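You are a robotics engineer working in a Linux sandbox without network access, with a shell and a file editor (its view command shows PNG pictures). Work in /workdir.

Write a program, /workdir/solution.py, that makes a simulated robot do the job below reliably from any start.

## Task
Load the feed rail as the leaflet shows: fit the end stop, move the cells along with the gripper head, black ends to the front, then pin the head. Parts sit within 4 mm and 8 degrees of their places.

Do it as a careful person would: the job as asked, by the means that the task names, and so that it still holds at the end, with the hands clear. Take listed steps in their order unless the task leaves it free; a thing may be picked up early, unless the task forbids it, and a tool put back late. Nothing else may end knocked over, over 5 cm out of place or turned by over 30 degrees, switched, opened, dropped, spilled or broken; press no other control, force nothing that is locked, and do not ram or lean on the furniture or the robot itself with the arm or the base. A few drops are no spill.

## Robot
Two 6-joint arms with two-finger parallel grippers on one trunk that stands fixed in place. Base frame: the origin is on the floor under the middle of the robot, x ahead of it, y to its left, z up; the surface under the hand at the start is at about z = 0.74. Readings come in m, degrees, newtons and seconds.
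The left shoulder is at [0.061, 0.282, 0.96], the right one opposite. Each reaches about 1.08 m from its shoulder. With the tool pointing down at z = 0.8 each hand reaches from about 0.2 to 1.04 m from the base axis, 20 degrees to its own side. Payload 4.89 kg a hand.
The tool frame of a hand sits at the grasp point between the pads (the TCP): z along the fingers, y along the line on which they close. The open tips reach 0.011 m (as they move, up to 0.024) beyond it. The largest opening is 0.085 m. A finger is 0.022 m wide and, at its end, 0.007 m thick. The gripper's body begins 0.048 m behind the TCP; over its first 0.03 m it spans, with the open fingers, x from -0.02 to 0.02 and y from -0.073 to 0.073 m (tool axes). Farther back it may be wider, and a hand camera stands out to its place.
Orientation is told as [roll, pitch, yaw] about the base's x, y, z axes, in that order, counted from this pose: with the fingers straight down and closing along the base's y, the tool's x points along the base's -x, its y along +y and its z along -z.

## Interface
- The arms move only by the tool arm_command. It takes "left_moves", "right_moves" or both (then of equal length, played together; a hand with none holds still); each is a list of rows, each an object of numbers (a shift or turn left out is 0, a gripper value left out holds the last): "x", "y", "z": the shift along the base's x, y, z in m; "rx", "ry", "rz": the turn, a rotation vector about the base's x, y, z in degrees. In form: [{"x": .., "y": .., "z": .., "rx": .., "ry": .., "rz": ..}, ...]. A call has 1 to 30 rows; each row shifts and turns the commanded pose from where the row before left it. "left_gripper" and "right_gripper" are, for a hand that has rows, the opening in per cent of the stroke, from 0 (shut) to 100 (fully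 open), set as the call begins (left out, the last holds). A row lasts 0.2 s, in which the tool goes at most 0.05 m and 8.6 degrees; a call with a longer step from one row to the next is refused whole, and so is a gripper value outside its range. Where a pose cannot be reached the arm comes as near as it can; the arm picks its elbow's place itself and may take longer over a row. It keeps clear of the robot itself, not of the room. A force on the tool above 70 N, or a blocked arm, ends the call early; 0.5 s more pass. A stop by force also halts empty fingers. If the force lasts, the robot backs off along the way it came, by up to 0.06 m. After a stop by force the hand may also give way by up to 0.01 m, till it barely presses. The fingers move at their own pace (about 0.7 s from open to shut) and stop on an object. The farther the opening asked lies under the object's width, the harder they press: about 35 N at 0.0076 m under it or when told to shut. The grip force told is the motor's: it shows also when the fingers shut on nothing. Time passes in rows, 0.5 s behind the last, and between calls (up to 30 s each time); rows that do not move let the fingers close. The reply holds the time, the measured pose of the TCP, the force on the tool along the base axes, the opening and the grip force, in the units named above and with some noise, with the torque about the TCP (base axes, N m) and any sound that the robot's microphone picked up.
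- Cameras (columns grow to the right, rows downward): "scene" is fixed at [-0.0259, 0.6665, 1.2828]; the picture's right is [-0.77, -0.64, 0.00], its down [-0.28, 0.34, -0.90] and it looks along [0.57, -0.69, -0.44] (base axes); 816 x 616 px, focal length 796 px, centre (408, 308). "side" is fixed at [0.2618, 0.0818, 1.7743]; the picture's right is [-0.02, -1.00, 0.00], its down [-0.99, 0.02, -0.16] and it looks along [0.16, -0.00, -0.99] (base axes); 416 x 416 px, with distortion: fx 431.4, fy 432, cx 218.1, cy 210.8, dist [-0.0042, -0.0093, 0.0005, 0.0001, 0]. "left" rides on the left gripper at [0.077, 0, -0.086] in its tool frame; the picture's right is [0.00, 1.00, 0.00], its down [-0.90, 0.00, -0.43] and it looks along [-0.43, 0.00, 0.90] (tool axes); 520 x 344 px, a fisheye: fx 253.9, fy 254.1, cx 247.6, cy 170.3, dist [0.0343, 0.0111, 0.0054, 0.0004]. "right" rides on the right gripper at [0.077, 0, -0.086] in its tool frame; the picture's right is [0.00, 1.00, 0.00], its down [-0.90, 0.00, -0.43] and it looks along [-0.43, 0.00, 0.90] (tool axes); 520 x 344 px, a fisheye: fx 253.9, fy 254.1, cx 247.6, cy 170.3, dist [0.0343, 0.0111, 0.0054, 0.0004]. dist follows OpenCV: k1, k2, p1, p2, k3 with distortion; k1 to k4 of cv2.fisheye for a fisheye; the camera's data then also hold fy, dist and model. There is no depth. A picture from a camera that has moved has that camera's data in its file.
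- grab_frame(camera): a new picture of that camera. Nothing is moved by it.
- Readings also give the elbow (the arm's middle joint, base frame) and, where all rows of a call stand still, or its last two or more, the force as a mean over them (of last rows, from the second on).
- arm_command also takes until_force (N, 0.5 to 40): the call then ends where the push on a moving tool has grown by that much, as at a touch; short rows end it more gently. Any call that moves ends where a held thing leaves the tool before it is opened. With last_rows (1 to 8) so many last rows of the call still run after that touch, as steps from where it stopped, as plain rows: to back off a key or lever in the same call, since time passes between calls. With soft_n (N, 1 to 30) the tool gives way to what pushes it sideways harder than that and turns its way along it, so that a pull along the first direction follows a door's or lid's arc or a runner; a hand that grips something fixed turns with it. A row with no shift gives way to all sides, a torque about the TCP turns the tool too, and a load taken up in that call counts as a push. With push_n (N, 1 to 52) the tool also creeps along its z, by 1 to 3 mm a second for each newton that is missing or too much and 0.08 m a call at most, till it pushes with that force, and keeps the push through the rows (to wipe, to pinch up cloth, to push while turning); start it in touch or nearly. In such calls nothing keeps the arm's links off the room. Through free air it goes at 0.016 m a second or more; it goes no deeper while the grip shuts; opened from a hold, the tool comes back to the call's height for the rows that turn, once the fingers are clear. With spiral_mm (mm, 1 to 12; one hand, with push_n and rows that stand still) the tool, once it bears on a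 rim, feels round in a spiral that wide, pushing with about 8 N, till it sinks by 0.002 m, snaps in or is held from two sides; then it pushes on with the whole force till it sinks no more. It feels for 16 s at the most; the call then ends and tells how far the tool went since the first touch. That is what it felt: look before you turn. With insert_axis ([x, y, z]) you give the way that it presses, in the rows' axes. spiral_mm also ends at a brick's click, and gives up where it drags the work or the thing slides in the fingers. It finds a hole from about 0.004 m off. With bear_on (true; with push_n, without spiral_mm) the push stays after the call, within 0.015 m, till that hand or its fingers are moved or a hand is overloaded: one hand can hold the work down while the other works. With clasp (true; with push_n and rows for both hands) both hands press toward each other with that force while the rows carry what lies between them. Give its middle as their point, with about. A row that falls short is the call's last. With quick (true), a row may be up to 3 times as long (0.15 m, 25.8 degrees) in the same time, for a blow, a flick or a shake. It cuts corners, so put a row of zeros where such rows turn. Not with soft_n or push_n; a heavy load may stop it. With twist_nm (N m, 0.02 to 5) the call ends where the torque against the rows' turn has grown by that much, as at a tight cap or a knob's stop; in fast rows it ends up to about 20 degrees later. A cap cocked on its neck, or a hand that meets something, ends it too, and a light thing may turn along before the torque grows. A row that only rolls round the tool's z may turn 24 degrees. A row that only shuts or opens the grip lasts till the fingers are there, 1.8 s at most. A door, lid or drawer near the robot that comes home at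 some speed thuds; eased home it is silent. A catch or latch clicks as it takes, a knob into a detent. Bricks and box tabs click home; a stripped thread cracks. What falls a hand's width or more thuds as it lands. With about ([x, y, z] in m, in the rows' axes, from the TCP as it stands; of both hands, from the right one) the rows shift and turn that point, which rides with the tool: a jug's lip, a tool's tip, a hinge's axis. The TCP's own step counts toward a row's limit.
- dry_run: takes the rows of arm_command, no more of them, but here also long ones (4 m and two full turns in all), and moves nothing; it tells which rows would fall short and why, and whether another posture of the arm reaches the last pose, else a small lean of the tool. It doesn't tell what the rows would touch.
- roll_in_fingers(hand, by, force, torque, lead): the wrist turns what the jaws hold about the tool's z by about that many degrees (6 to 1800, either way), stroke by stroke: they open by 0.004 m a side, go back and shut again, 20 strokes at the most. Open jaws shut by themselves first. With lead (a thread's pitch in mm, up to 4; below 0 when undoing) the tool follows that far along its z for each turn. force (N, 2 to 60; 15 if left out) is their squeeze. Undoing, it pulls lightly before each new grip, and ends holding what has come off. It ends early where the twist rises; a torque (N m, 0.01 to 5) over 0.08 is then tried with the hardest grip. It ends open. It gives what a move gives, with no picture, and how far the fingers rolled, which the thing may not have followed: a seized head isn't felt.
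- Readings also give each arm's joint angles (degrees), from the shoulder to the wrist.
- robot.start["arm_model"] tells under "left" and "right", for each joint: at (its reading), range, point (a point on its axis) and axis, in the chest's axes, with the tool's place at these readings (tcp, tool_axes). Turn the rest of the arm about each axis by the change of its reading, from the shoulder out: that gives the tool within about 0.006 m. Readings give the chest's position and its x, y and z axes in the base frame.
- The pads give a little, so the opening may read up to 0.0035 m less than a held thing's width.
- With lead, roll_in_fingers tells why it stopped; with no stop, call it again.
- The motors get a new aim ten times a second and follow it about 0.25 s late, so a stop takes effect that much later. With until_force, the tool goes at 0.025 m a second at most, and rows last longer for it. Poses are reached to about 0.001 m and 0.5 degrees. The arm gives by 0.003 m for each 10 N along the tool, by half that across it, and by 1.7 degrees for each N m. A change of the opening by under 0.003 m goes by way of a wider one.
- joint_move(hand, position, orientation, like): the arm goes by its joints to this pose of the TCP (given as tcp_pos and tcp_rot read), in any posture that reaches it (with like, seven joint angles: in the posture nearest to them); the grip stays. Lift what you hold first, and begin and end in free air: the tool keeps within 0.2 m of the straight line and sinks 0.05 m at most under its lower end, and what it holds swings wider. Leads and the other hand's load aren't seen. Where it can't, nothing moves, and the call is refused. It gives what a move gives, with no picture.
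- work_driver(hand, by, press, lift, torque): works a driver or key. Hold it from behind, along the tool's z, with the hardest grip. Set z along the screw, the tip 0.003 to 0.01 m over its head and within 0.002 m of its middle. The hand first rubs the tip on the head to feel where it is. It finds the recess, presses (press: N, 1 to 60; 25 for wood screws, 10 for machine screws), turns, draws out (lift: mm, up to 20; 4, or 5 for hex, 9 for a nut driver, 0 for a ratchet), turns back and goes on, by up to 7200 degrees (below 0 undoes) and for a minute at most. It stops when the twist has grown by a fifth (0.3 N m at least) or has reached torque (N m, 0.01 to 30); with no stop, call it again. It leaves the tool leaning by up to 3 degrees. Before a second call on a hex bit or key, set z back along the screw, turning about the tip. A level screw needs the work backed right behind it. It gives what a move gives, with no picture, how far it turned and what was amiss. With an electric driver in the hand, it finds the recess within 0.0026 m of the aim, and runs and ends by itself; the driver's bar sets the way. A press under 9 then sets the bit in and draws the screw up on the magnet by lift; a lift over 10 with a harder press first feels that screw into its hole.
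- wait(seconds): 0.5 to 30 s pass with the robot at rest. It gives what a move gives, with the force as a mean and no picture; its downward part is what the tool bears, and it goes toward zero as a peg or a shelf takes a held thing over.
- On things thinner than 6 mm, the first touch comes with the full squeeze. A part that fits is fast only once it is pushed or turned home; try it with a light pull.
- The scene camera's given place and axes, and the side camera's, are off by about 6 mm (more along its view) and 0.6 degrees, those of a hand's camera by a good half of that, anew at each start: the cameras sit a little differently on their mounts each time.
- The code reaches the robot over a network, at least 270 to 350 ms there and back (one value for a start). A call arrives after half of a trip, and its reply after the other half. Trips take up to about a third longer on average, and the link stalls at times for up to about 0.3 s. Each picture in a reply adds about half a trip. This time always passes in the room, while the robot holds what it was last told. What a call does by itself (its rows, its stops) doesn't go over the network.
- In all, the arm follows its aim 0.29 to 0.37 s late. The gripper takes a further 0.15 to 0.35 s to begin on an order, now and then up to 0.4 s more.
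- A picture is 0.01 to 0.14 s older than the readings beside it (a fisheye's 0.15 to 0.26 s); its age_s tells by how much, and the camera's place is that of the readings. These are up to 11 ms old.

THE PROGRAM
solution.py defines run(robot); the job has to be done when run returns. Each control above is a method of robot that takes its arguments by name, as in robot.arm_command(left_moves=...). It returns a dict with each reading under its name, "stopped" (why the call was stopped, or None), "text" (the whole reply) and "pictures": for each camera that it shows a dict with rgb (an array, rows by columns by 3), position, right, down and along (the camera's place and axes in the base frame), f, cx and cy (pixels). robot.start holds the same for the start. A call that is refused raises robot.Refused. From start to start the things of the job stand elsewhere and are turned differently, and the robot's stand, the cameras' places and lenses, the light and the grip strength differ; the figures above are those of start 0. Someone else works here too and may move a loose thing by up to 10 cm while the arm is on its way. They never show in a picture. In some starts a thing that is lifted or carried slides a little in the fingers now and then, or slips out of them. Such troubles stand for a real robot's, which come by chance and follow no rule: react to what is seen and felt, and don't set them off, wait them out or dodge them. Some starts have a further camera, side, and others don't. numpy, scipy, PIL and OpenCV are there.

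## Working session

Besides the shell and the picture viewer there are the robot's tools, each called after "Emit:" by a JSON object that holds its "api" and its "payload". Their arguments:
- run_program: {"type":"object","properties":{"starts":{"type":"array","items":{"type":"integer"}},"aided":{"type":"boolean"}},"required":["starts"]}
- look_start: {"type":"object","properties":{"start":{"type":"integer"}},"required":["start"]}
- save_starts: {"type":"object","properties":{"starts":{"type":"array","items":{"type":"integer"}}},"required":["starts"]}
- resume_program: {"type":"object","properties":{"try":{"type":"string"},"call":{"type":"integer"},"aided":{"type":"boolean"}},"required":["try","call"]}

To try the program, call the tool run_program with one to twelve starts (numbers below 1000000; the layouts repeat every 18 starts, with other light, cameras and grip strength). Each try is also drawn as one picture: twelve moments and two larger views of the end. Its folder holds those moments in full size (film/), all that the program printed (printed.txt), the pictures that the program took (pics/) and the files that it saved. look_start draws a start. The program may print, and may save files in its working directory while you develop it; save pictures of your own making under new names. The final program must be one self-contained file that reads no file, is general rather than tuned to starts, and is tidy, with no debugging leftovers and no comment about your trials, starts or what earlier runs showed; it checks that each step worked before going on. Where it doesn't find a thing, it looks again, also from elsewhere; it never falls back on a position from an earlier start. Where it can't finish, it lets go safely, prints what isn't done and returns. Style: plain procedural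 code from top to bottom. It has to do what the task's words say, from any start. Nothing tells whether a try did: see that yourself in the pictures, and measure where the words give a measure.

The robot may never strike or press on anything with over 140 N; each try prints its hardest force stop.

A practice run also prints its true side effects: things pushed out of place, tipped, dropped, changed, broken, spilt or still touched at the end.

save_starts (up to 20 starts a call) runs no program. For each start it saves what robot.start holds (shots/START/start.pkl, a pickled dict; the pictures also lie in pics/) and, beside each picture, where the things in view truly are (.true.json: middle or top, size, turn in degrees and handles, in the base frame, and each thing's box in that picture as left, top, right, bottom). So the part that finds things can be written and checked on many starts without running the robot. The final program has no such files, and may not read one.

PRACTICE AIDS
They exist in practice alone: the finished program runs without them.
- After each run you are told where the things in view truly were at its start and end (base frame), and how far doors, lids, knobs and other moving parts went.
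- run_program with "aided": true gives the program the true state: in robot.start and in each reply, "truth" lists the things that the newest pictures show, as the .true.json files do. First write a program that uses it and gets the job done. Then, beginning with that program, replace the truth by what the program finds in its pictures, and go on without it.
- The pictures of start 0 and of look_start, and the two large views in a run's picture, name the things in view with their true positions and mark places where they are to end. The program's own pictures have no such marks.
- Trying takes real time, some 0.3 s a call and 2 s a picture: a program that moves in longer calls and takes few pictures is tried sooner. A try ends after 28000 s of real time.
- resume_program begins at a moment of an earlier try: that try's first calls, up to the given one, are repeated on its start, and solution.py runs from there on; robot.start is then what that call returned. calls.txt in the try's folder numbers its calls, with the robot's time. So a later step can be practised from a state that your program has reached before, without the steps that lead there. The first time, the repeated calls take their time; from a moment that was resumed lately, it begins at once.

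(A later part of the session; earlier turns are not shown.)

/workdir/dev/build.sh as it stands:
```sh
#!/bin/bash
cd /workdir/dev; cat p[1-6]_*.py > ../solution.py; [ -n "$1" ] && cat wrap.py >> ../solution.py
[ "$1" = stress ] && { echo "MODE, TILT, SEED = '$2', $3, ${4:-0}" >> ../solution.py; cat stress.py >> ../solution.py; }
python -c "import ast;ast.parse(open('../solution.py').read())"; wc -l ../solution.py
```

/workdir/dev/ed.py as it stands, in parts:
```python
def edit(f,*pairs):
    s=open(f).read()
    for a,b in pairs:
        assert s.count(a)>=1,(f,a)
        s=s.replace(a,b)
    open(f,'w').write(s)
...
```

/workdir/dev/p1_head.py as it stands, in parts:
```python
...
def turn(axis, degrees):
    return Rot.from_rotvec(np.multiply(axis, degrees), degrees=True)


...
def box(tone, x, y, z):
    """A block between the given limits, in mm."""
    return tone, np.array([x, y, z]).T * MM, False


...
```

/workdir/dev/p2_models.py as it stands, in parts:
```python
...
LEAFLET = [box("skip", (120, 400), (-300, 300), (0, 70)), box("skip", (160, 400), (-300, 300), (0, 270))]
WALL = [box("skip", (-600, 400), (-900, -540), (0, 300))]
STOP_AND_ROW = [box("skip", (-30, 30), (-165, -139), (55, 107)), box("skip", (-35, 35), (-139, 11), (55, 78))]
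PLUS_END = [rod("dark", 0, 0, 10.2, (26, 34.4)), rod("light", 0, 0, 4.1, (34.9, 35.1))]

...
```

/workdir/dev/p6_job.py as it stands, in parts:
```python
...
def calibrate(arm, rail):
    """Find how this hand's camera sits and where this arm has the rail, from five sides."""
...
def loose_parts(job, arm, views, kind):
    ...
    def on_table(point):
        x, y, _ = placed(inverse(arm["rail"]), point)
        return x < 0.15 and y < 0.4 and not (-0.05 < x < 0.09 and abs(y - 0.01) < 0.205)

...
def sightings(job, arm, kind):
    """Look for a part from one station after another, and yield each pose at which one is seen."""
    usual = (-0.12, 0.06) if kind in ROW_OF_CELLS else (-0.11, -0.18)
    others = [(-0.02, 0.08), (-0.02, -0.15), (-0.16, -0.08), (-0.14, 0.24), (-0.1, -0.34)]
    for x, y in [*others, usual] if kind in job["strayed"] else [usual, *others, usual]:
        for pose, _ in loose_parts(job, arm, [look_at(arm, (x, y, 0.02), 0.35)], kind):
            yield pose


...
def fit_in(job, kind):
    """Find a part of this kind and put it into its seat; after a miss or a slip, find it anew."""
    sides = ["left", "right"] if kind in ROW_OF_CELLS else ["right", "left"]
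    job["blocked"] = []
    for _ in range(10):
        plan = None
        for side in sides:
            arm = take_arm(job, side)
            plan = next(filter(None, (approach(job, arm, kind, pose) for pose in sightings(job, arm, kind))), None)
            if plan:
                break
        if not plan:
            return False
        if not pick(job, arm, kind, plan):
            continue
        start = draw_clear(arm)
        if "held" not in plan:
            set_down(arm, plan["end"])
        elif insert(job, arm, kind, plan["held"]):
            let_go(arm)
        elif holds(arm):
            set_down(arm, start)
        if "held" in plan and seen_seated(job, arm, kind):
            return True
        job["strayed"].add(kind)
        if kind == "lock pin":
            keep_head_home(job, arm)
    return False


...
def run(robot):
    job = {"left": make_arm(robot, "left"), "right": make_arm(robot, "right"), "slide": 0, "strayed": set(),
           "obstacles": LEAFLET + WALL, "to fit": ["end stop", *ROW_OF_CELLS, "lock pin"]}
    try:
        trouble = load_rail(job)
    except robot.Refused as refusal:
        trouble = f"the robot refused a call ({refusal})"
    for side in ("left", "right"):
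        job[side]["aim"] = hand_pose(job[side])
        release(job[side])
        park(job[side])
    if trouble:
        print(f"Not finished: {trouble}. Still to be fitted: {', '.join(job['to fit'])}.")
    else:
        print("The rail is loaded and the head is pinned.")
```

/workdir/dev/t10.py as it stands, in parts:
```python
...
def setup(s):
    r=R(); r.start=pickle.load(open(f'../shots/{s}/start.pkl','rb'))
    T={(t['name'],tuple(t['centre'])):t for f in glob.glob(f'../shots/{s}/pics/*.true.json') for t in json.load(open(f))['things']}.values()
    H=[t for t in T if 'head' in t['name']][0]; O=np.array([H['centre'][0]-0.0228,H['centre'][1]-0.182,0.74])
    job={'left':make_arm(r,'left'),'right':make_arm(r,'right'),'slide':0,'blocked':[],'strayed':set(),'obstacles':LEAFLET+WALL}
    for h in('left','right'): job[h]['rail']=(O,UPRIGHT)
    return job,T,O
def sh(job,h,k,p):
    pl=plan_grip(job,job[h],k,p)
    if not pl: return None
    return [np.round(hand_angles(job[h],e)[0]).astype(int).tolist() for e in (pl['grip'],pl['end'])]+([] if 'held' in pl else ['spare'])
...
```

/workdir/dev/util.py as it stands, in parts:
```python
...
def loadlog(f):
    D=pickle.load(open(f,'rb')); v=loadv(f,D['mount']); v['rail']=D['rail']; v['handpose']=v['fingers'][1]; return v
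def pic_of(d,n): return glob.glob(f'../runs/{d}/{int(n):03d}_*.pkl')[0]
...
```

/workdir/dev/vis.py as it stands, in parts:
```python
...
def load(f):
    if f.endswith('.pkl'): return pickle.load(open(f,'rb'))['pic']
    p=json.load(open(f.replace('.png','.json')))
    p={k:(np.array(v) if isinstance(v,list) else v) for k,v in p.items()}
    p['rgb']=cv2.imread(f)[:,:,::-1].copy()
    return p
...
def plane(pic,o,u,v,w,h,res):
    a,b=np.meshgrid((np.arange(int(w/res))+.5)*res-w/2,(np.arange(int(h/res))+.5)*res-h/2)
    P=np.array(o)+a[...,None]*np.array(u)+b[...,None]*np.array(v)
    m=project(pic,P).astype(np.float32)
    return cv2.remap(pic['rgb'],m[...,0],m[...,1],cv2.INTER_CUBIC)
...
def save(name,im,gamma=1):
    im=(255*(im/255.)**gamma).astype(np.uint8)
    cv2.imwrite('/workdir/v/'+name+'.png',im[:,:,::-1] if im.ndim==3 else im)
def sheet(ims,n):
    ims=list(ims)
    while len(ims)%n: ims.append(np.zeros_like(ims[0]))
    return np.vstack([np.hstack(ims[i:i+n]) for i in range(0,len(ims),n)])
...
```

Emit:
{"api": "run_program", "payload": {"starts": [2,11,13,14,3,9], "aided": true}}

```text
start 2: the program ran to its end; ended at 891 s after 356 calls; force stops 0; side effects: none; picture: runs/018_start2/film.png
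truly, at the start (base frame, m): trial cell middle [0.346, 0.212, 0.756], turned -90.0 degrees; trial cell middle [0.347, 0.086, 0.756], turned -90.0 degrees; trial cell middle [0.347, 0.002, 0.756], turned -90.0 degrees; round lot divider middle [0.346, 0.17, 0.756], turned -90.0 degrees; trial cell middle [0.346, 0.254, 0.756], turned -90.0 degrees; trial cell middle [0.346, 0.128, 0.756], turned -90.0 degrees; trial cell middle [0.347, 0.044, 0.756], turned -90.0 degrees; end stop middle [0.303, -0.08, 0.766], turned -74.0 degrees; lock pin middle [0.402, -0.237, 0.766], turned -24.0 degrees; sliding gripper head middle [0.505, 0.182, 0.828], slid to 0.0 (shut 0.0, open 0.149); leaflet middle [0.726, 0.06, 0.873], turned -91.0 degrees; grooved cell tray middle [0.346, 0.128, 0.744], turned -90.0 degrees; pin block middle [0.349, -0.208, 0.759], turned -90.0 degrees
truly, at the end (base frame, m): trial cell middle [0.482, -0.108, 0.807], turned -90.0 degrees; trial cell middle [0.482, -0.129, 0.807], turned 90.0 degrees; trial cell middle [0.483, -0.086, 0.807], turned 90.0 degrees; round lot divider middle [0.483, -0.065, 0.807], turned -90.0 degrees; trial cell middle [0.483, -0.022, 0.807], turned -90.0 degrees; trial cell middle [0.483, -0.044, 0.807], turned -90.0 degrees; trial cell middle [0.483, -0.001, 0.807], turned 90.0 degrees; end stop middle [0.482, -0.153, 0.822], turned -90.0 degrees; lock pin middle [0.56, 0.035, 0.827], turned -27.0 degrees; pin block middle [0.349, -0.208, 0.759], turned -90.0 degrees
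truly, parts that move: sliding gripper head slides from 0 (shut) to 149 (open) mm: 0 at the start, 0 to 149.2 on the way, 148.9 at the end
!! 331.5 None ['heard: thud']
The rail is loaded and the head is pinned.

start 11: the program ran to its end; ended at 888 s after 360 calls; force stops 0; side effects: none; picture: runs/018_start11/film.png
truly, at the start (base frame, m): trial cell middle [0.433, 0.16, 0.756], turned -94.0 degrees; trial cell middle [0.425, 0.034, 0.756], turned -94.0 degrees; trial cell middle [0.419, -0.05, 0.756], turned -94.0 degrees; round lot divider middle [0.43, 0.118, 0.756], turned -94.0 degrees; trial cell middle [0.436, 0.202, 0.756], turned -94.0 degrees; trial cell middle [0.427, 0.076, 0.756], turned -94.0 degrees; trial cell middle [0.422, -0.008, 0.756], turned -94.0 degrees; end stop middle [0.436, -0.16, 0.766], turned -76.0 degrees; lock pin middle [0.454, -0.237, 0.773], turned -72.0 degrees; sliding gripper head middle [0.605, 0.182, 0.828], slid to 0.0 (shut 0.0, open 0.149); pin block middle [0.454, -0.237, 0.759], turned -72.0 degrees; leaflet middle [0.84, -0.029, 0.873], turned -84.0 degrees; grooved cell tray middle [0.427, 0.076, 0.744], turned -94.0 degrees
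truly, at the end (base frame, m): trial cell middle [0.582, -0.129, 0.807], turned -90.0 degrees; trial cell middle [0.583, -0.086, 0.807], turned -90.0 degrees; trial cell middle [0.581, -0.107, 0.807], turned -91.0 degrees; round lot divider middle [0.582, -0.064, 0.807], turned -90.0 degrees; trial cell middle [0.583, -0.022, 0.807], turned 90.0 degrees; trial cell middle [0.583, 0.0, 0.807], turned 90.0 degrees; trial cell middle [0.583, -0.043, 0.807], turned -90.0 degrees; end stop middle [0.582, -0.153, 0.822], turned -90.0 degrees; lock pin middle [0.66, 0.035, 0.827], turned -74.0 degrees; pin block middle [0.454, -0.237, 0.759], turned -72.0 degrees
truly, parts that move: sliding gripper head slides from 0 (shut) to 149 (open) mm: 0 at the start, 0 to 149.2 on the way, 149.1 at the end
The rail is loaded and the head is pinned.

start 13: the program ran to its end; ended at 857 s after 340 calls; force stops 0; side effects: none; picture: runs/018_start13/film.png
truly, at the start (base frame, m): trial cell middle [0.387, 0.149, 0.756], turned -85.0 degrees; trial cell middle [0.399, 0.023, 0.756], turned -85.0 degrees; trial cell middle [0.407, -0.06, 0.756], turned -85.0 degrees; round lot divider middle [0.391, 0.107, 0.756], turned -85.0 degrees; trial cell middle [0.383, 0.19, 0.756], turned -85.0 degrees; trial cell middle [0.395, 0.065, 0.756], turned -85.0 degrees; trial cell middle [0.403, -0.019, 0.756], turned -85.0 degrees; end stop middle [0.394, -0.176, 0.766], turned -111.0 degrees; lock pin middle [0.428, -0.268, 0.773], turned -58.0 degrees; sliding gripper head middle [0.555, 0.182, 0.828], slid to 0.0 (shut 0.0, open 0.149); leaflet middle [0.77, 0.02, 0.873], turned -85.0 degrees; pin block middle [0.428, -0.268, 0.759], turned -58.0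 degrees; grooved cell tray middle [0.395, 0.065, 0.744], turned -85.0 degrees
truly, at the end (base frame, m): trial cell middle [0.533, -0.108, 0.807], turned 90.0 degrees; trial cell middle [0.533, -0.129, 0.807], turned -90.0 degrees; trial cell middle [0.533, -0.086, 0.807], turned 90.0 degrees; round lot divider middle [0.533, -0.065, 0.807], turned -90.0 degrees; trial cell middle [0.532, -0.021, 0.807], turned -90.0 degrees; trial cell middle [0.532, 0.0, 0.807], turned 90.0 degrees; trial cell middle [0.533, -0.043, 0.807], turned -91.0 degrees; end stop middle [0.532, -0.153, 0.822], turned -90.0 degrees; lock pin middle [0.61, 0.034, 0.827], turned -57.0 degrees; pin block middle [0.428, -0.268, 0.759], turned -58.0 degrees
truly, parts that move: sliding gripper head slides from 0 (shut) to 149 (open) mm: 0 at the start, 0 to 149.2 on the way, 149.2 at the end
!! 560.4 None ['heard: thud']
The rail is loaded and the head is pinned.

start 14: the program ran to its end; ended at 1174 s after 456 calls; force stops 0; side effects: none; picture: runs/018_start14/film.png
truly, at the start (base frame, m): trial cell middle [0.359, 0.221, 0.756], turned -97.0 degrees; trial cell middle [0.344, 0.096, 0.756], turned -97.0 degrees; trial cell middle [0.334, 0.012, 0.756], turned -97.0 degrees; round lot divider middle [0.354, 0.179, 0.756], turned -97.0 degrees; trial cell middle [0.364, 0.263, 0.756], turned -97.0 degrees; trial cell middle [0.349, 0.138, 0.756], turned -97.0 degrees; trial cell middle [0.339, 0.054, 0.756], turned -97.0 degrees; end stop middle [0.343, -0.096, 0.766], turned -94.0 degrees; lock pin middle [0.482, -0.257, 0.773], turned -53.0 degrees; sliding gripper head middle [0.505, 0.182, 0.828], slid to 0.0 (shut 0.0, open 0.149); pin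 block middle [0.482, -0.257, 0.759], turned -53.0 degrees; leaflet middle [0.769, 0.031, 0.873], turned -87.0 degrees; grooved cell tray middle [0.349, 0.138, 0.744], turned -97.0 degrees
truly, at the end (base frame, m): trial cell middle [0.483, -0.086, 0.807], turned -90.0 degrees; trial cell middle [0.483, -0.107, 0.807], turned 90.0 degrees; trial cell middle [0.483, -0.128, 0.807], turned -90.0 degrees; round lot divider middle [0.483, -0.065, 0.807], turned -90.0 degrees; trial cell middle [0.483, -0.043, 0.807], turned -90.0 degrees; trial cell middle [0.483, 0.0, 0.807], turned 90.0 degrees; trial cell middle [0.483, -0.022, 0.807], turned 90.0 degrees; end stop middle [0.482, -0.153, 0.822], turned -90.0 degrees; lock pin middle [0.56, 0.035, 0.827], turned -79.0 degrees; pin block middle [0.482, -0.257, 0.759], turned -53.0 degrees
truly, parts that move: sliding gripper head slides from 0 (shut) to 149 (open) mm: 0 at the start, 0 to 149.2 on the way, 149.2 at the end
!! 961.7 stopped in row 15 (right hand): the held thing left the tool; the commanded pose is now the measured one []
The rail is loaded and the head is pinned.

start 3: the program ran to its end; ended at 842 s after 343 calls; force stops 0; side effects: none; picture: runs/018_start3/film.png
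truly, at the start (base frame, m): trial cell middle [0.341, 0.167, 0.756], turned -104.0 degrees; trial cell middle [0.311, 0.045, 0.756], turned -104.0 degrees; trial cell middle [0.291, -0.037, 0.756], turned -104.0 degrees; round lot divider middle [0.331, 0.126, 0.756], turned -104.0 degrees; trial cell middle [0.351, 0.208, 0.756], turned -104.0 degrees; trial cell middle [0.321, 0.086, 0.756], turned -104.0 degrees; trial cell middle [0.301, 0.004, 0.756], turned -104.0 degrees; end stop middle [0.37, -0.134, 0.766], turned -81.0 degrees; lock pin middle [0.367, -0.23, 0.773], turned -116.0 degrees; sliding gripper head middle [0.505, 0.182, 0.828], slid to 0.0 (shut 0.0, open 0.149); leaflet middle [0.705, 0.122, 0.873], turned -81.0 degrees; pin block middle [0.367, -0.23, 0.759], turned -116.0 degrees; grooved cell tray middle [0.321, 0.086, 0.744], turned -104.0 degrees
truly, at the end (base frame, m): trial cell middle [0.483, -0.129, 0.807], turned -90.0 degrees; trial cell middle [0.482, -0.108, 0.807], turned 90.0 degrees; trial cell middle [0.483, -0.087, 0.807], turned 90.0 degrees; round lot divider middle [0.483, -0.065, 0.807], turned -90.0 degrees; trial cell middle [0.483, -0.044, 0.807], turned -90.0 degrees; trial cell middle [0.482, 0.0, 0.807], turned 90.0 degrees; trial cell middle [0.483, -0.022, 0.807], turned 90.0 degrees; end stop middle [0.482, -0.153, 0.822], turned -90.0 degrees; lock pin middle [0.56, 0.034, 0.827], turned -114.0 degrees; pin block middle [0.367, -0.228, 0.759], turned -116.0 degrees
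truly, parts that move: sliding gripper head slides from 0 (shut) to 149 (open) mm: 0 at the start, 0 to 149.2 on the way, 149.2 at the end
The rail is loaded and the head is pinned.

start 9: the program ran to its end; ended at 488 s after 212 calls; force stops 0; side effects: none; picture: runs/018_start9/film.png
truly, at the start (base frame, m): trial cell middle [0.362, 0.159, 0.756], turned -85.0 degrees; trial cell middle [0.372, 0.033, 0.756], turned -85.0 degrees; trial cell middle [0.379, -0.051, 0.756], turned -85.0 degrees; round lot divider middle [0.365, 0.117, 0.756], turned -85.0 degrees; trial cell middle [0.358, 0.201, 0.756], turned -85.0 degrees; trial cell middle [0.368, 0.075, 0.756], turned -85.0 degrees; trial cell middle [0.375, -0.009, 0.756], turned -85.0 degrees; end stop middle [0.387, -0.136, 0.766], turned 157.0 degrees; lock pin middle [0.445, -0.235, 0.773], turned -58.0 degrees; sliding gripper head middle [0.555, 0.182, 0.828], slid to 0.0 (shut 0.0, open 0.149); pin block middle [0.445, -0.235, 0.759], turned -58.0 degrees; leaflet middle [0.804, -0.082, 0.873], turned -95.0 degrees; grooved cell tray middle [0.368, 0.075, 0.744], turned -85.0 degrees
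truly, at the end (base frame, m): trial cell middle [0.533, -0.061, 0.807], turned 89.0 degrees; trial cell middle [0.533, -0.026, 0.807], turned -90.0 degrees; trial cell middle [0.532, -0.004, 0.807], turned -90.0 degrees; round lot divider middle [0.602, 0.403, 0.751], turned -91.0 degrees; trial cell middle [0.358, 0.201, 0.756], turned -85.0 degrees; trial cell middle [0.369, 0.075, 0.756], turned -86.0 degrees; trial cell middle [0.375, -0.009, 0.756], turned -85.0 degrees; end stop middle [0.532, -0.153, 0.822], turned 90.0 degrees; lock pin middle [0.445, -0.235, 0.773], turned -58.0 degrees; sliding gripper head middle [0.555, 0.178, 0.828], slid to 0.0039 (shut 0.0, open 0.149); pin block middle [0.445, -0.235, 0.759], turned -58.0 degrees
truly, parts that move: sliding gripper head slides from 0 (shut) to 149 (open) mm: 0 at the start, 0 to 149.2 on the way, 3.9 at the end
!! 80.2 stopped in row 14 (right hand): the held thing left the tool; the commanded pose is now the measured one []
Not finished: the next divider could not be laid into the load zone. Still to be fitted: divider, orange cell, orange cell, orange cell, lock pin.
```

```bash
cd /workdir/runs/018_start9; grep -v "off_seat\|calibrate\|refit_part\|stroke_head\|find_slide\|guarded.*free" log.txt | cut -c1-190 | tail -40
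```

```text
[39] seen_seated (True, ['white cell'])
[39] fit_in (True, ['white cell'])
[40] loose_parts ('white cell', [(([371.4, 32.1, 751.8], [1.0, 0.08, 0.01]), 0.85, 'true [0.372, 0.033, 0.756] -85.0 90 err [-0.6, -0.9, -4.2]'), (([375.2, -54.7, 746.4], [-0.99, -0.1, -0.05
[42] loose_parts ('white cell', [(([379.0, -51.9, 754.2], [-1.0, -0.07, 0.01]), 0.89, 'true [0.379, -0.051, 0.756] -85.0 90 err [-0.0, -0.9, -1.8]'), (([372.1, 32.7, 755.3], [1.0, 0.08, -0.0
[42] approach ('left', (([372.0, 32.7, 771.2], [0, 0, 5]), ([531.9, 84.8, 822.7], [0, 0, -180]), True, 0.0352))
[42] pick (True, 21.1, 39.1)
[43] see_held (([-0.2, 0.4, -16.9], [1.0, 0.0, -0.01]), 'true [0.532, 0.086, 0.84] 90.0 90 err [0.0, -0.5, -0.1]')
   guarded 286.5 touch [0.3, 0.5, 3.0] [0.8, -1.0, 0.4] gap 21.1
[43] insert (True, ['white cell'])
[45] seen_seated (True, ['white cell'])
[45] fit_in (True, ['white cell'])
[46] loose_parts ('white cell', [(([374.6, -55.4, 744.8], [-0.99, -0.09, -0.04]), 0.83, 'true [0.379, -0.051, 0.756] -85.0 90 err [-4.4, -4.4, -11.2]')])
[48] loose_parts ('white cell', [(([377.9, -51.0, 756.0], [-1.0, -0.08, 0.02]), 0.9, 'true [0.379, -0.051, 0.756] -85.0 90 err [-1.1, 0.0, 0.0]')])
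[48] approach ('left', (([377.9, -51.0, 772.0], [0, 0, 4]), ([531.9, 84.8, 822.7], [0, 0, 0]), True, 0.0352))
[48] pick (True, 20.8, 39.1)
[49] see_held (([0.3, -0.3, -17.9], [-1.0, -0.01, 0.02]), 'true [0.532, 0.084, 0.839] -90.0 90 err [-0.2, 0.2, -0.2]')
   guarded 353.6 touch [0.1, -0.3, 3.1] [0.3, 0.1, 0.3] gap 20.8
[49] insert (True, ['white cell'])
[51] seen_seated (True, ['white cell'])
[51] fit_in (True, ['white cell'])
[52] loose_parts ('divider', [(([364.4, 116.7, 753.6], [0.99, 0.09, -0.05]), 0.92, 'true [0.365, 0.117, 0.756] -85.0 90 err [-0.6, -0.3, -2.4]')])
[54] loose_parts ('divider', [(([364.8, 116.4, 755.9], [1.0, 0.08, -0.03]), 0.98, 'true [0.365, 0.117, 0.756] -85.0 90 err [-0.2, -0.6, -0.1]')])
[54] approach ('left', (([364.8, 116.4, 771.9], [0, 0, 4]), ([531.9, 84.8, 822.7], [0, 0, 0]), True, 0.0352))
[54] pick (True, 21.4, 38.9)
## dropped divider ([-121.4, 95.2, 116.0], [-5, 7, 1])
[58] seen_seated (False, ['divider'])
[59] loose_parts ('divider', [])
[60] loose_parts ('divider', [])
[61] loose_parts ('divider', [])
[62] loose_parts ('divider', [])
[63] loose_parts ('divider', [])
[64] loose_parts ('divider', [])
[65] loose_parts ('divider', [(([601.3, 402.4, 751.7], [-1.0, -0.04, 0.05]), 0.71, 'true [0.602, 0.403, 0.751] -91.0 90 err [-0.7, -0.6, 0.7]')])
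[65] approach ('right', None)
[66] loose_parts ('divider', [])
[67] loose_parts ('divider', [])
[68] loose_parts ('divider', [])
[69] loose_parts ('divider', [])
[70] loose_parts ('divider', [])
[70] fit_in (False, ['divider'])
```

View /workdir/runs/018_start9/film.png

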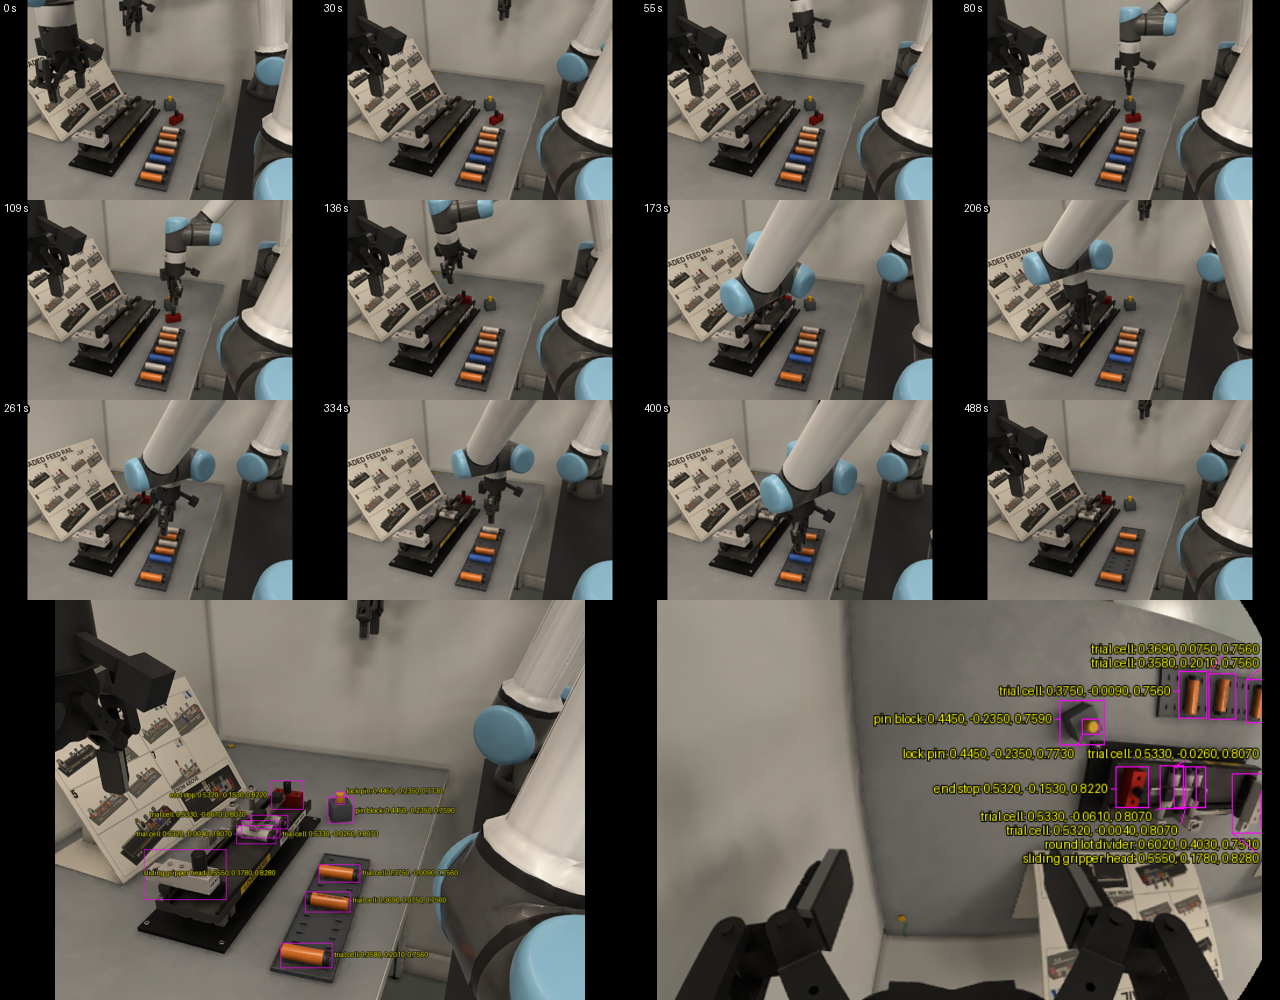

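```bash
cd /workdir/dev; export OMP_NUM_THREADS=1; cat > q1.py <<'E'
from util import *
ims=[]
for n in (59,62,63,65):
    v=loadlog(pic_of('018_start9',n)); ims.append(cv2.resize(v['rgb'][::-1,::-1],None,fx=1.3,fy=1.3))
save('a',sheet(ims,2))
E
python q1.py
```

```text
(no output)
```

View /workdir/v/a.png

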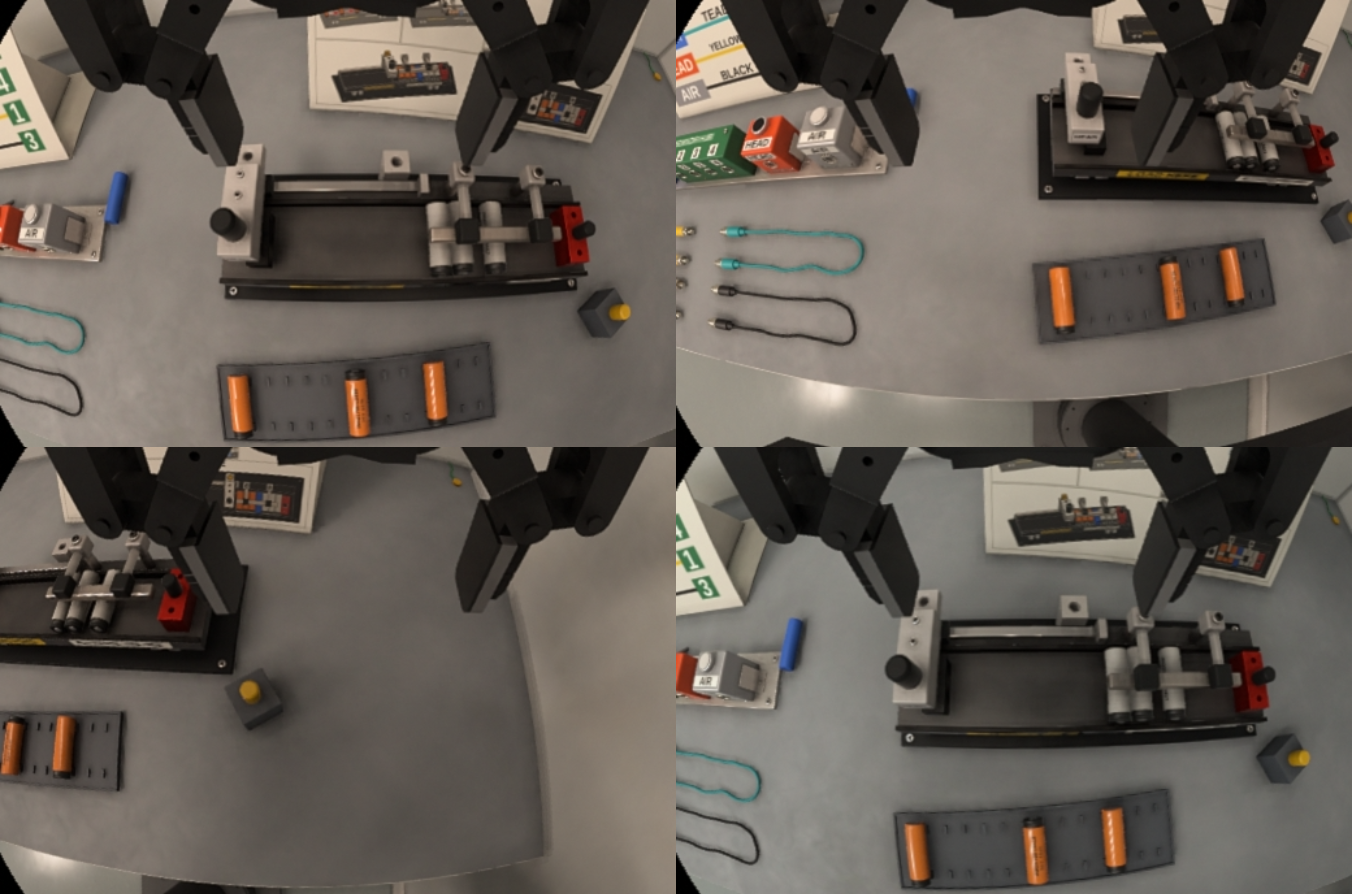

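```bash
cd /workdir/dev; export OMP_NUM_THREADS=1; cat > q1.py <<'E'
from util import *
from vis import plane
ims=[]
for d in sorted(glob.glob('../runs/018_*'))+sorted(glob.glob('../runs/016_*'))[:6]:
    fs=sorted(glob.glob(d+'/*calibrate.pkl')); last=pickle.load(open(sorted(glob.glob(d+'/*sightings.pkl'))[0],'rb'))
    D=pickle.load(open(fs[0],'rb')); O=last['rail'][0]
    im=plane(D['pic'],O+[0,0.35,0.005],[0,-1,0],[-1,0,0],0.42,0.5,0.0013)
    im=np.ascontiguousarray(im); h,w=im.shape[:2]
    for y in (0.4,0.43): c=int(w/2-(y-0.35)/0.0013); cv2.line(im,(c,0),(c,h),(0,255,0),1)
    cv2.putText(im,d[8:],(4,14),0,0.45,(0,255,0),1); ims.append(im)
save('a',sheet(ims,4))
E
python q1.py
```

```text
(no output)
```

View /workdir/v/a.png

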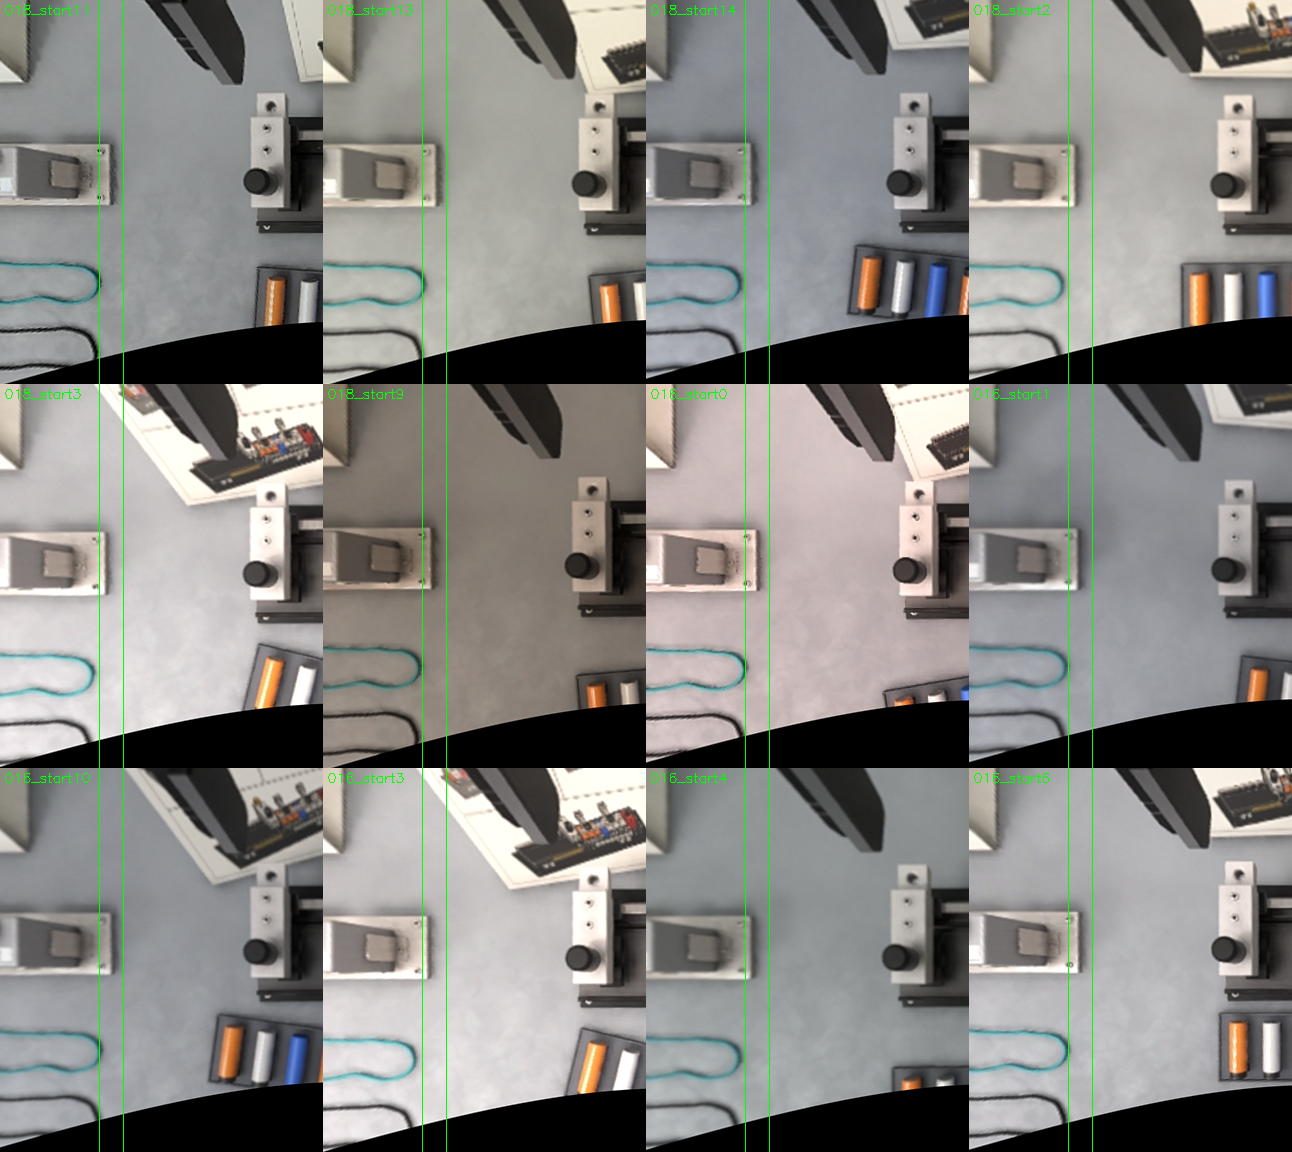

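```bash
cd /workdir/runs; for d in 018_start2 018_start11 018_start13 018_start14 018_start3; do echo "== $d"; grep "##\|!!\|pick (False\|set_down\|0.085)\|seen_seated (False\|insert (False\|approach.*None" $d/log.txt | cut -c1-150; done; cat ../dev/ed.py; cat ../dev/t10.py
```

```text
== 018_start2
!! 331.5 None ['heard: thud'] ([360.6, 133.5, 856.5], [-1, -2, 0])
## dropped divider ([-126.0, 146.1, 115.9], [-1, -2, 0])
[43] seen_seated (False, ['divider'])
## dropped orange cell ([-111.3, 137.9, 115.9], [-15, 5, 0])
[56] seen_seated (False, ['orange cell'])
## dropped orange cell ([-87.9, 85.0, 116.0], [-5, 7, 0])
[63] seen_seated (False, ['orange cell'])
[66] pick (False, 35.2, 0.1)
[69] approach ('left', (([343.7, 137.5, 768.9], [0, 0, 113]), ([484.8, 84.5, 821.2], [0, 0, 0]), False, 0.085))
[69] set_down (None, [])
[78] pick (False, 35.7, 0.1)
[81] approach ('left', (([354.4, 92.6, 769.1], [0, 0, -115]), ([484.8, 84.5, 821.2], [0, 0, 0]), False, 0.085))
[81] set_down (None, [])
== 018_start11
## dropped white cell ([-116.7, 110.8, 116.0], [-4, 4, -1])
[24] seen_seated (False, ['white cell'])
[27] approach ('left', (([513.4, 65.0, 766.2], [0, 0, 176]), ([585.4, 85.2, 821.3], [0, 0, 0]), False, 0.085))
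[27] set_down (None, [])
## dropped orange cell ([-134.0, 173.0, 116.0], [-14, -12, -3])
[58] seen_seated (False, ['orange cell'])
## dropped orange cell ([-160.3, -7.2, 64.8], [0, 0, -4])
[65] seen_seated (False, ['orange cell'])
[74] pick (False, 35.0, 0.1)
[79] pick (False, 35.4, 0.0)
[84] pick (False, 35.6, 0.0)
== 018_start13
## dropped white cell ([-106.7, 72.6, 116.0], [4, -11, -143])
[28] seen_seated (False, ['white cell'])
[31] approach ('left', (([464.4, 57.1, 766.3], [0, 0, -3]), ([535.3, 84.5, 821.5], [0, 0, 0]), False, 0.085))
[31] set_down (None, [])
## dropped orange cell ([-148.7, 190.7, 110.8], [0, 0, 5])
[62] seen_seated (False, ['orange cell'])
!! 560.4 None ['heard: thud'] ([504.3, 84.5, 855.8], [-2, -3, 0])
## dropped orange cell ([-48.1, 85.0, 116.0], [-2, -3, 0])
[69] seen_seated (False, ['orange cell'])
== 018_start14
## dropped white cell ([-123.0, 220.2, 115.9], [-5, 9, -7])
[26] seen_seated (False, ['white cell'])
[29] pick (False, 35.2, 0.1)
[32] approach ('left', None)
## dropped white cell ([-5.6, 85.0, 116.0], [14, 14, 0])
[38] seen_seated (False, ['white cell'])
[43] approach ('left', (([480.2, 114.8, 820.8], [0, 0, -91]), ([485.2, 85.5, 821.3], [0, 0, 0]), False, 0.085))
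[43] set_down (None, [])
[52] pick (False, 34.8, 0.0)
[55] approach ('left', None)
[63] pick (False, 34.9, 0.1)
[66] approach ('left', None)
[71] approach ('left', (([355.7, 242.4, 767.9], [0, 0, -98]), ([485.2, 85.5, 821.3], [0, 0, 0]), False, 0.085))
[71] set_down (None, [])
## dropped orange cell ([-143.3, 54.3, 101.6], [0, 0, -7])
[90] seen_seated (False, ['orange cell'])
!! 961.7 stopped in row 15 (right hand): the held thing left the tool; the commanded pose is now the measured one [] ([479.9, -103.2, 900.7], [-1, 0, 
[112] insert (False, ['lock pin'])
[116] seen_seated (False, ['lock pin'])
[122] set_down (None, [])
[127] insert (False, ['lock pin'])
[127] set_down (None, [])
[131] seen_seated (False, ['lock pin'])
== 018_start3
## dropped white cell ([-50.2, 85.0, 116.0], [-5, 3, 0])
[26] seen_seated (False, ['white cell'])
[29] pick (False, 35.6, 0.1)
[32] pick (False, 34.9, 0.2)
## dropped white cell ([-13.8, 85.0, 120.5], [6, -2, 180])
[41] seen_seated (False, ['white cell'])
## dropped orange cell ([-131.1, 208.2, 73.9], [0, 0, -14])
[74] seen_seated (False, ['orange cell'])
def edit(f,*pairs):
    s=open(f).read()
    for a,b in pairs:
        assert s.count(a)>=1,(f,a)
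        s=s.replace(a,b)
    open(f,'w').write(s)
def between(f,a,b,new):
    s=open(f).read(); i=s.index(a); j=s.index(b,i+1)
    open(f,'w').write(s[:i]+new+s[j:])
from util import *
import json,time,sys
class R: pass
def setup(s):
    r=R(); r.start=pickle.load(open(f'../shots/{s}/start.pkl','rb'))
    T={(t['name'],tuple(t['centre'])):t for f in glob.glob(f'../shots/{s}/pics/*.true.json') for t in json.load(open(f))['things']}.values()
    H=[t for t in T if 'head' in t['name']][0]; O=np.array([H['centre'][0]-0.0228,H['centre'][1]-0.182,0.74])
    job={'left':make_arm(r,'left'),'right':make_arm(r,'right'),'slide':0,'blocked':[],'strayed':set(),'obstacles':LEAFLET+WALL}
    for h in('left','right'): job[h]['rail']=(O,UPRIGHT)
    return job,T,O
def sh(job,h,k,p):
    pl=plan_grip(job,job[h],k,p)
    if not pl: return None
    return [np.round(hand_angles(job[h],e)[0]).astype(int).tolist() for e in (pl['grip'],pl['end'])]+([] if 'held' in pl else ['spare'])
if __name__=='__main__':
  for s in range(18):
    job,T,O=setup(s); out=[]; t0=time.time()
    for t in T:
        c=np.array(t['centre'])
        if t['name']=='end stop': job['slide']=0; job['obstacles']=LEAFLET+WALL; out.append(('stop',sh(job,'right','end stop',(c,turn(Z,t['yaw']+90)))))
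        if t['name']=='lock pin': job['slide']=0.149; job['obstacles']=LEAFLET+WALL+STOP_AND_ROW; out.append(('pin',sh(job,'right','lock pin',(c,UPRIGHT))))
        if 'divider' in t['name']:
            job['slide']=0; job['obstacles']=LEAFLET+WALL+STOP_AND_ROW
            for a in (0,180): out.append(('cell',sh(job,'left','white cell',(c,turn(Z,t['yaw']+90+a)*turn(Y,-90)))))
    print(s,np.round(O[:2],3),sorted(out,key=lambda o:o[0]),round(time.time()-t0,1))
    for h in ('right','left'):
        out=[]
        job['slide']=0.149; job['obstacles']=LEAFLET+WALL+STOP_AND_ROW; out.append(sh(job,h,'lock pin',spare_pose(job[h],'lock pin',(O,turn(Y,90)))))
        job['slide']=0; job['obstacles']=LEAFLET+WALL
        for rot in (turn(X,90),turn(Y,90)): out.append(sh(job,h,'end stop',spare_pose(job[h],'end stop',(O,rot))))
        print('     ',h,out)
```

```bash
cd /workdir/dev; mkdir -p old/v4; cp p[1-6]_*.py old/v4/; export OMP_NUM_THREADS=1; python - <<'E'
from ed import *
edit('p2_models.py',('WALL = [box("skip", (-600, 400), (-900, -540), (0, 300))]\n',
 'WALL = [box("skip", (-600, 400), (-900, -540), (0, 300))]\nNEXT_STATION = [box("skip", (-300, 62), (416, 900), (0, 6)), box("skip", (-20, 300), (448, 900), (0, 90))]\n'))
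edit('p6_job.py',('x < 0.15 and y < 0.4 and','x < 0.15 and y < 0.425 and'),
 ('(-0.14, 0.24), (-0.1, -0.34)]','(-0.14, 0.24), (-0.1, -0.34), (-0.03, 0.36)]'),
 ('"obstacles": LEAFLET + WALL,','"obstacles": LEAFLET + WALL + NEXT_STATION,'),
 ('    for _ in range(10):\n        plan = None','    for _ in range(14):\n        plan = None'))
E
sed -i 's/LEAFLET+WALL/LEAFLET+WALL+NEXT_STATION/g' t10.py; python t10.py | grep -v "^  " | cut -c1-260
cat > q2.py <<'E'
from t10 import *
for s in (9,2,11,16):
    job,T,O=setup(s); job['obstacles']+=STOP_AND_ROW
    print(s,[ (p, sh(job,'left','divider',(O+[p[0],p[1],0.0106],turn(Z,p[2])*turn(Y,-90)))) for p in ((0.07,0.403,0),(0.0,0.403,0),(-0.13,0.42,0),(-0.13,0.38,10))])
E
python q2.py; ./build.sh stress cells 15 1; awk 'length>120' p[1-6]_*.py
```

```text
0 [0.532 0.   ] [('cell', [[0, 0, 10], [0, 0, 0]]), ('cell', [[0, 0, 10], [0, 0, -180]]), ('pin', [[0, 0, 0], [0, 0, 0]]), ('stop', [[0, 0, 16], [0, 0, 0]])] 1.9
1 [0.582 0.   ] [('cell', [[0, 0, -7], [0, 0, 0]]), ('cell', [[0, 0, -7], [0, 0, -180]]), ('pin', [[0, 0, 0], [0, 0, 0]]), ('stop', [[0, 0, -3], [0, 0, 0]])] 1.1
2 [0.482 0.   ] [('cell', [[0, 0, 0], [0, 0, 0]]), ('cell', [[0, 0, 0], [0, 0, -180]]), ('pin', [[0, 0, 0], [0, 0, 0]]), ('stop', [[0, 0, 16], [0, 0, 0]])] 1.6
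3 [0.482 0.   ] [('cell', [[0, 0, -14], [0, 0, 0]]), ('cell', [[0, 0, -14], [0, 0, -180]]), ('pin', [[0, 0, 0], [0, 0, 0]]), ('stop', [[0, 0, 9], [0, 0, 0]])] 1.1
4 [0.582 0.   ] [('cell', [[0, 0, 1], [0, 0, 0]]), ('cell', [[0, 0, 1], [0, 0, -180]]), ('pin', [[0, 0, 0], [0, 0, 0]]), ('stop', [[0, 0, 10], [0, 0, 0]])] 1.3
5 [ 0.532 -0.05 ] [('cell', [[0, 0, 5], [0, 0, 0]]), ('cell', [[0, 0, 5], [0, 0, -180]]), ('pin', [[0, 0, 0], [0, 0, 0]]), ('stop', [[0, 0, -6], [0, 0, 0]])] 1.3
6 [ 0.532 -0.05 ] [('cell', [[0, 0, 0], [0, 0, 0]]), ('cell', [[0, 0, 0], [0, 0, -180]]), ('pin', [[0, 0, 0], [0, 0, 0]]), ('stop', [[0, 0, 21], [0, 0, 0]])] 1.2
7 [0.582 0.   ] [('cell', [[0, 0, -6], [0, 0, 0]]), ('cell', [[0, 0, -6], [0, 0, -180]]), ('pin', [[0, 0, 0], [0, 0, 0]]), ('stop', [[0, 0, 40], [0, 0, 0]])] 1.4
8 [0.482 0.   ] [('cell', [[0, 0, 0], [0, 0, 0]]), ('cell', [[0, 0, 0], [0, 0, -180]]), ('pin', [[0, 0, 0], [0, 0, 0]]), ('stop', [[0, 0, -9], [0, 0, 0]])] 1.1
9 [0.532 0.   ] [('cell', [[0, 0, 5], [0, 0, 0]]), ('cell', [[0, 0, 5], [0, 0, -180]]), ('pin', [[0, 0, 0], [0, 0, 0]]), ('stop', [[0, 0, 67], [0, 0, 0]])] 1.0
10 [0.482 0.   ] [('cell', [[0, 0, -8], [0, 0, 0]]), ('cell', [[0, 0, -8], [0, 0, -180]]), ('pin', [[0, 0, 0], [0, 0, 0]]), ('stop', [[0, 0, 6], [0, 0, 0]])] 1.1
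11 [0.582 0.   ] [('cell', [[0, 0, -4], [0, 0, 0]]), ('cell', [[0, 0, -4], [0, 0, -180]]), ('pin', [[0, 0, 0], [0, 0, 0]]), ('stop', [[0, 0, 14], [0, 0, 0]])] 1.2
12 [ 0.532 -0.1  ] [('cell', [[0, 0, 15], [0, 0, 0]]), ('cell', [[0, 0, 15], [0, 0, -180]]), ('pin', [[0, 0, 0], [0, 0, 0]]), ('stop', [[0, 0, 91], [0, 0, 0]])] 1.3
13 [0.532 0.   ] [('cell', [[0, 0, 5], [0, 0, 0]]), ('cell', [[0, 0, 5], [0, 0, -180]]), ('pin', [[0, 0, 0], [0, 0, 0]]), ('stop', [[0, 0, -21], [0, 0, 0]])] 1.1
14 [0.482 0.   ] [('cell', [[0, 0, -7], [0, 0, 0]]), ('cell', [[0, 0, -7], [0, 0, -180]]), ('pin', [[0, 0, 0], [0, 0, 0]]), ('stop', [[0, 0, -4], [0, 0, 0]])] 0.9
15 [ 0.532 -0.05 ] [('cell', [[0, 0, -18], [0, 0, 0]]), ('cell', [[0, 0, -18], [0, 0, -180]]), ('pin', [[0, 0, 0], [0, 0, 0]]), ('stop', [[0, 0, -18], [0, 0, 0]])] 1.0
16 [0.782 0.   ] [('cell', [[0, 0, -15], [0, 0, 0]]), ('cell', [[0, 0, -15], [0, 0, -180]]), ('pin', [[0, -15, 0], [0, -15, 0]]), ('stop', [[0, 0, 10], [0, 0, 0]])] 0.8
17 [0.582 0.   ] [('cell', [[0, 0, 6], [0, 0, 0]]), ('cell', [[0, 0, 6], [0, 0, -180]]), ('pin', [[0, 0, 0], [0, 0, 0]]), ('stop', [[0, 0, -24], [0, 0, 0]])] 1.1
9 [((0.07, 0.403, 0), [[0, 0, -90], [0, 0, 0], 'spare']), ((0.0, 0.403, 0), [[0, 0, -90], [0, 0, 0], 'spare']), ((-0.13, 0.42, 0), [[0, 0, 0], [0, 0, 0]]), ((-0.13, 0.38, 10), [[0, 0, 10], [0, 0, 0]])]
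2 [((0.07, 0.403, 0), [[0, 0, -90], [0, 0, 0], 'spare']), ((0.0, 0.403, 0), [[0, 0, -90], [0, 0, 0], 'spare']), ((-0.13, 0.42, 0), None), ((-0.13, 0.38, 10), [[0, 15, 10], [0, 15, 0]])]
11 [((0.07, 0.403, 0), [[0, 0, -90], [0, 0, 0], 'spare']), ((0.0, 0.403, 0), [[0, 0, -90], [0, 0, 0], 'spare']), ((-0.13, 0.42, 0), [[0, 0, 0], [0, 0, 0]]), ((-0.13, 0.38, 10), [[0, 0, 10], [0, 0, 0]])]
16 [((0.07, 0.403, 0), [[0, 0, -90], [0, 0, 0], 'spare']), ((0.0, 0.403, 0), [[0, 0, -90], [0, 0, 0], 'spare']), ((-0.13, 0.42, 0), [[0, 0, 0], [0, 0, 0]]), ((-0.13, 0.38, 10), [[0, 0, 10], [0, 0, 0]])]
1134 ../solution.py
```

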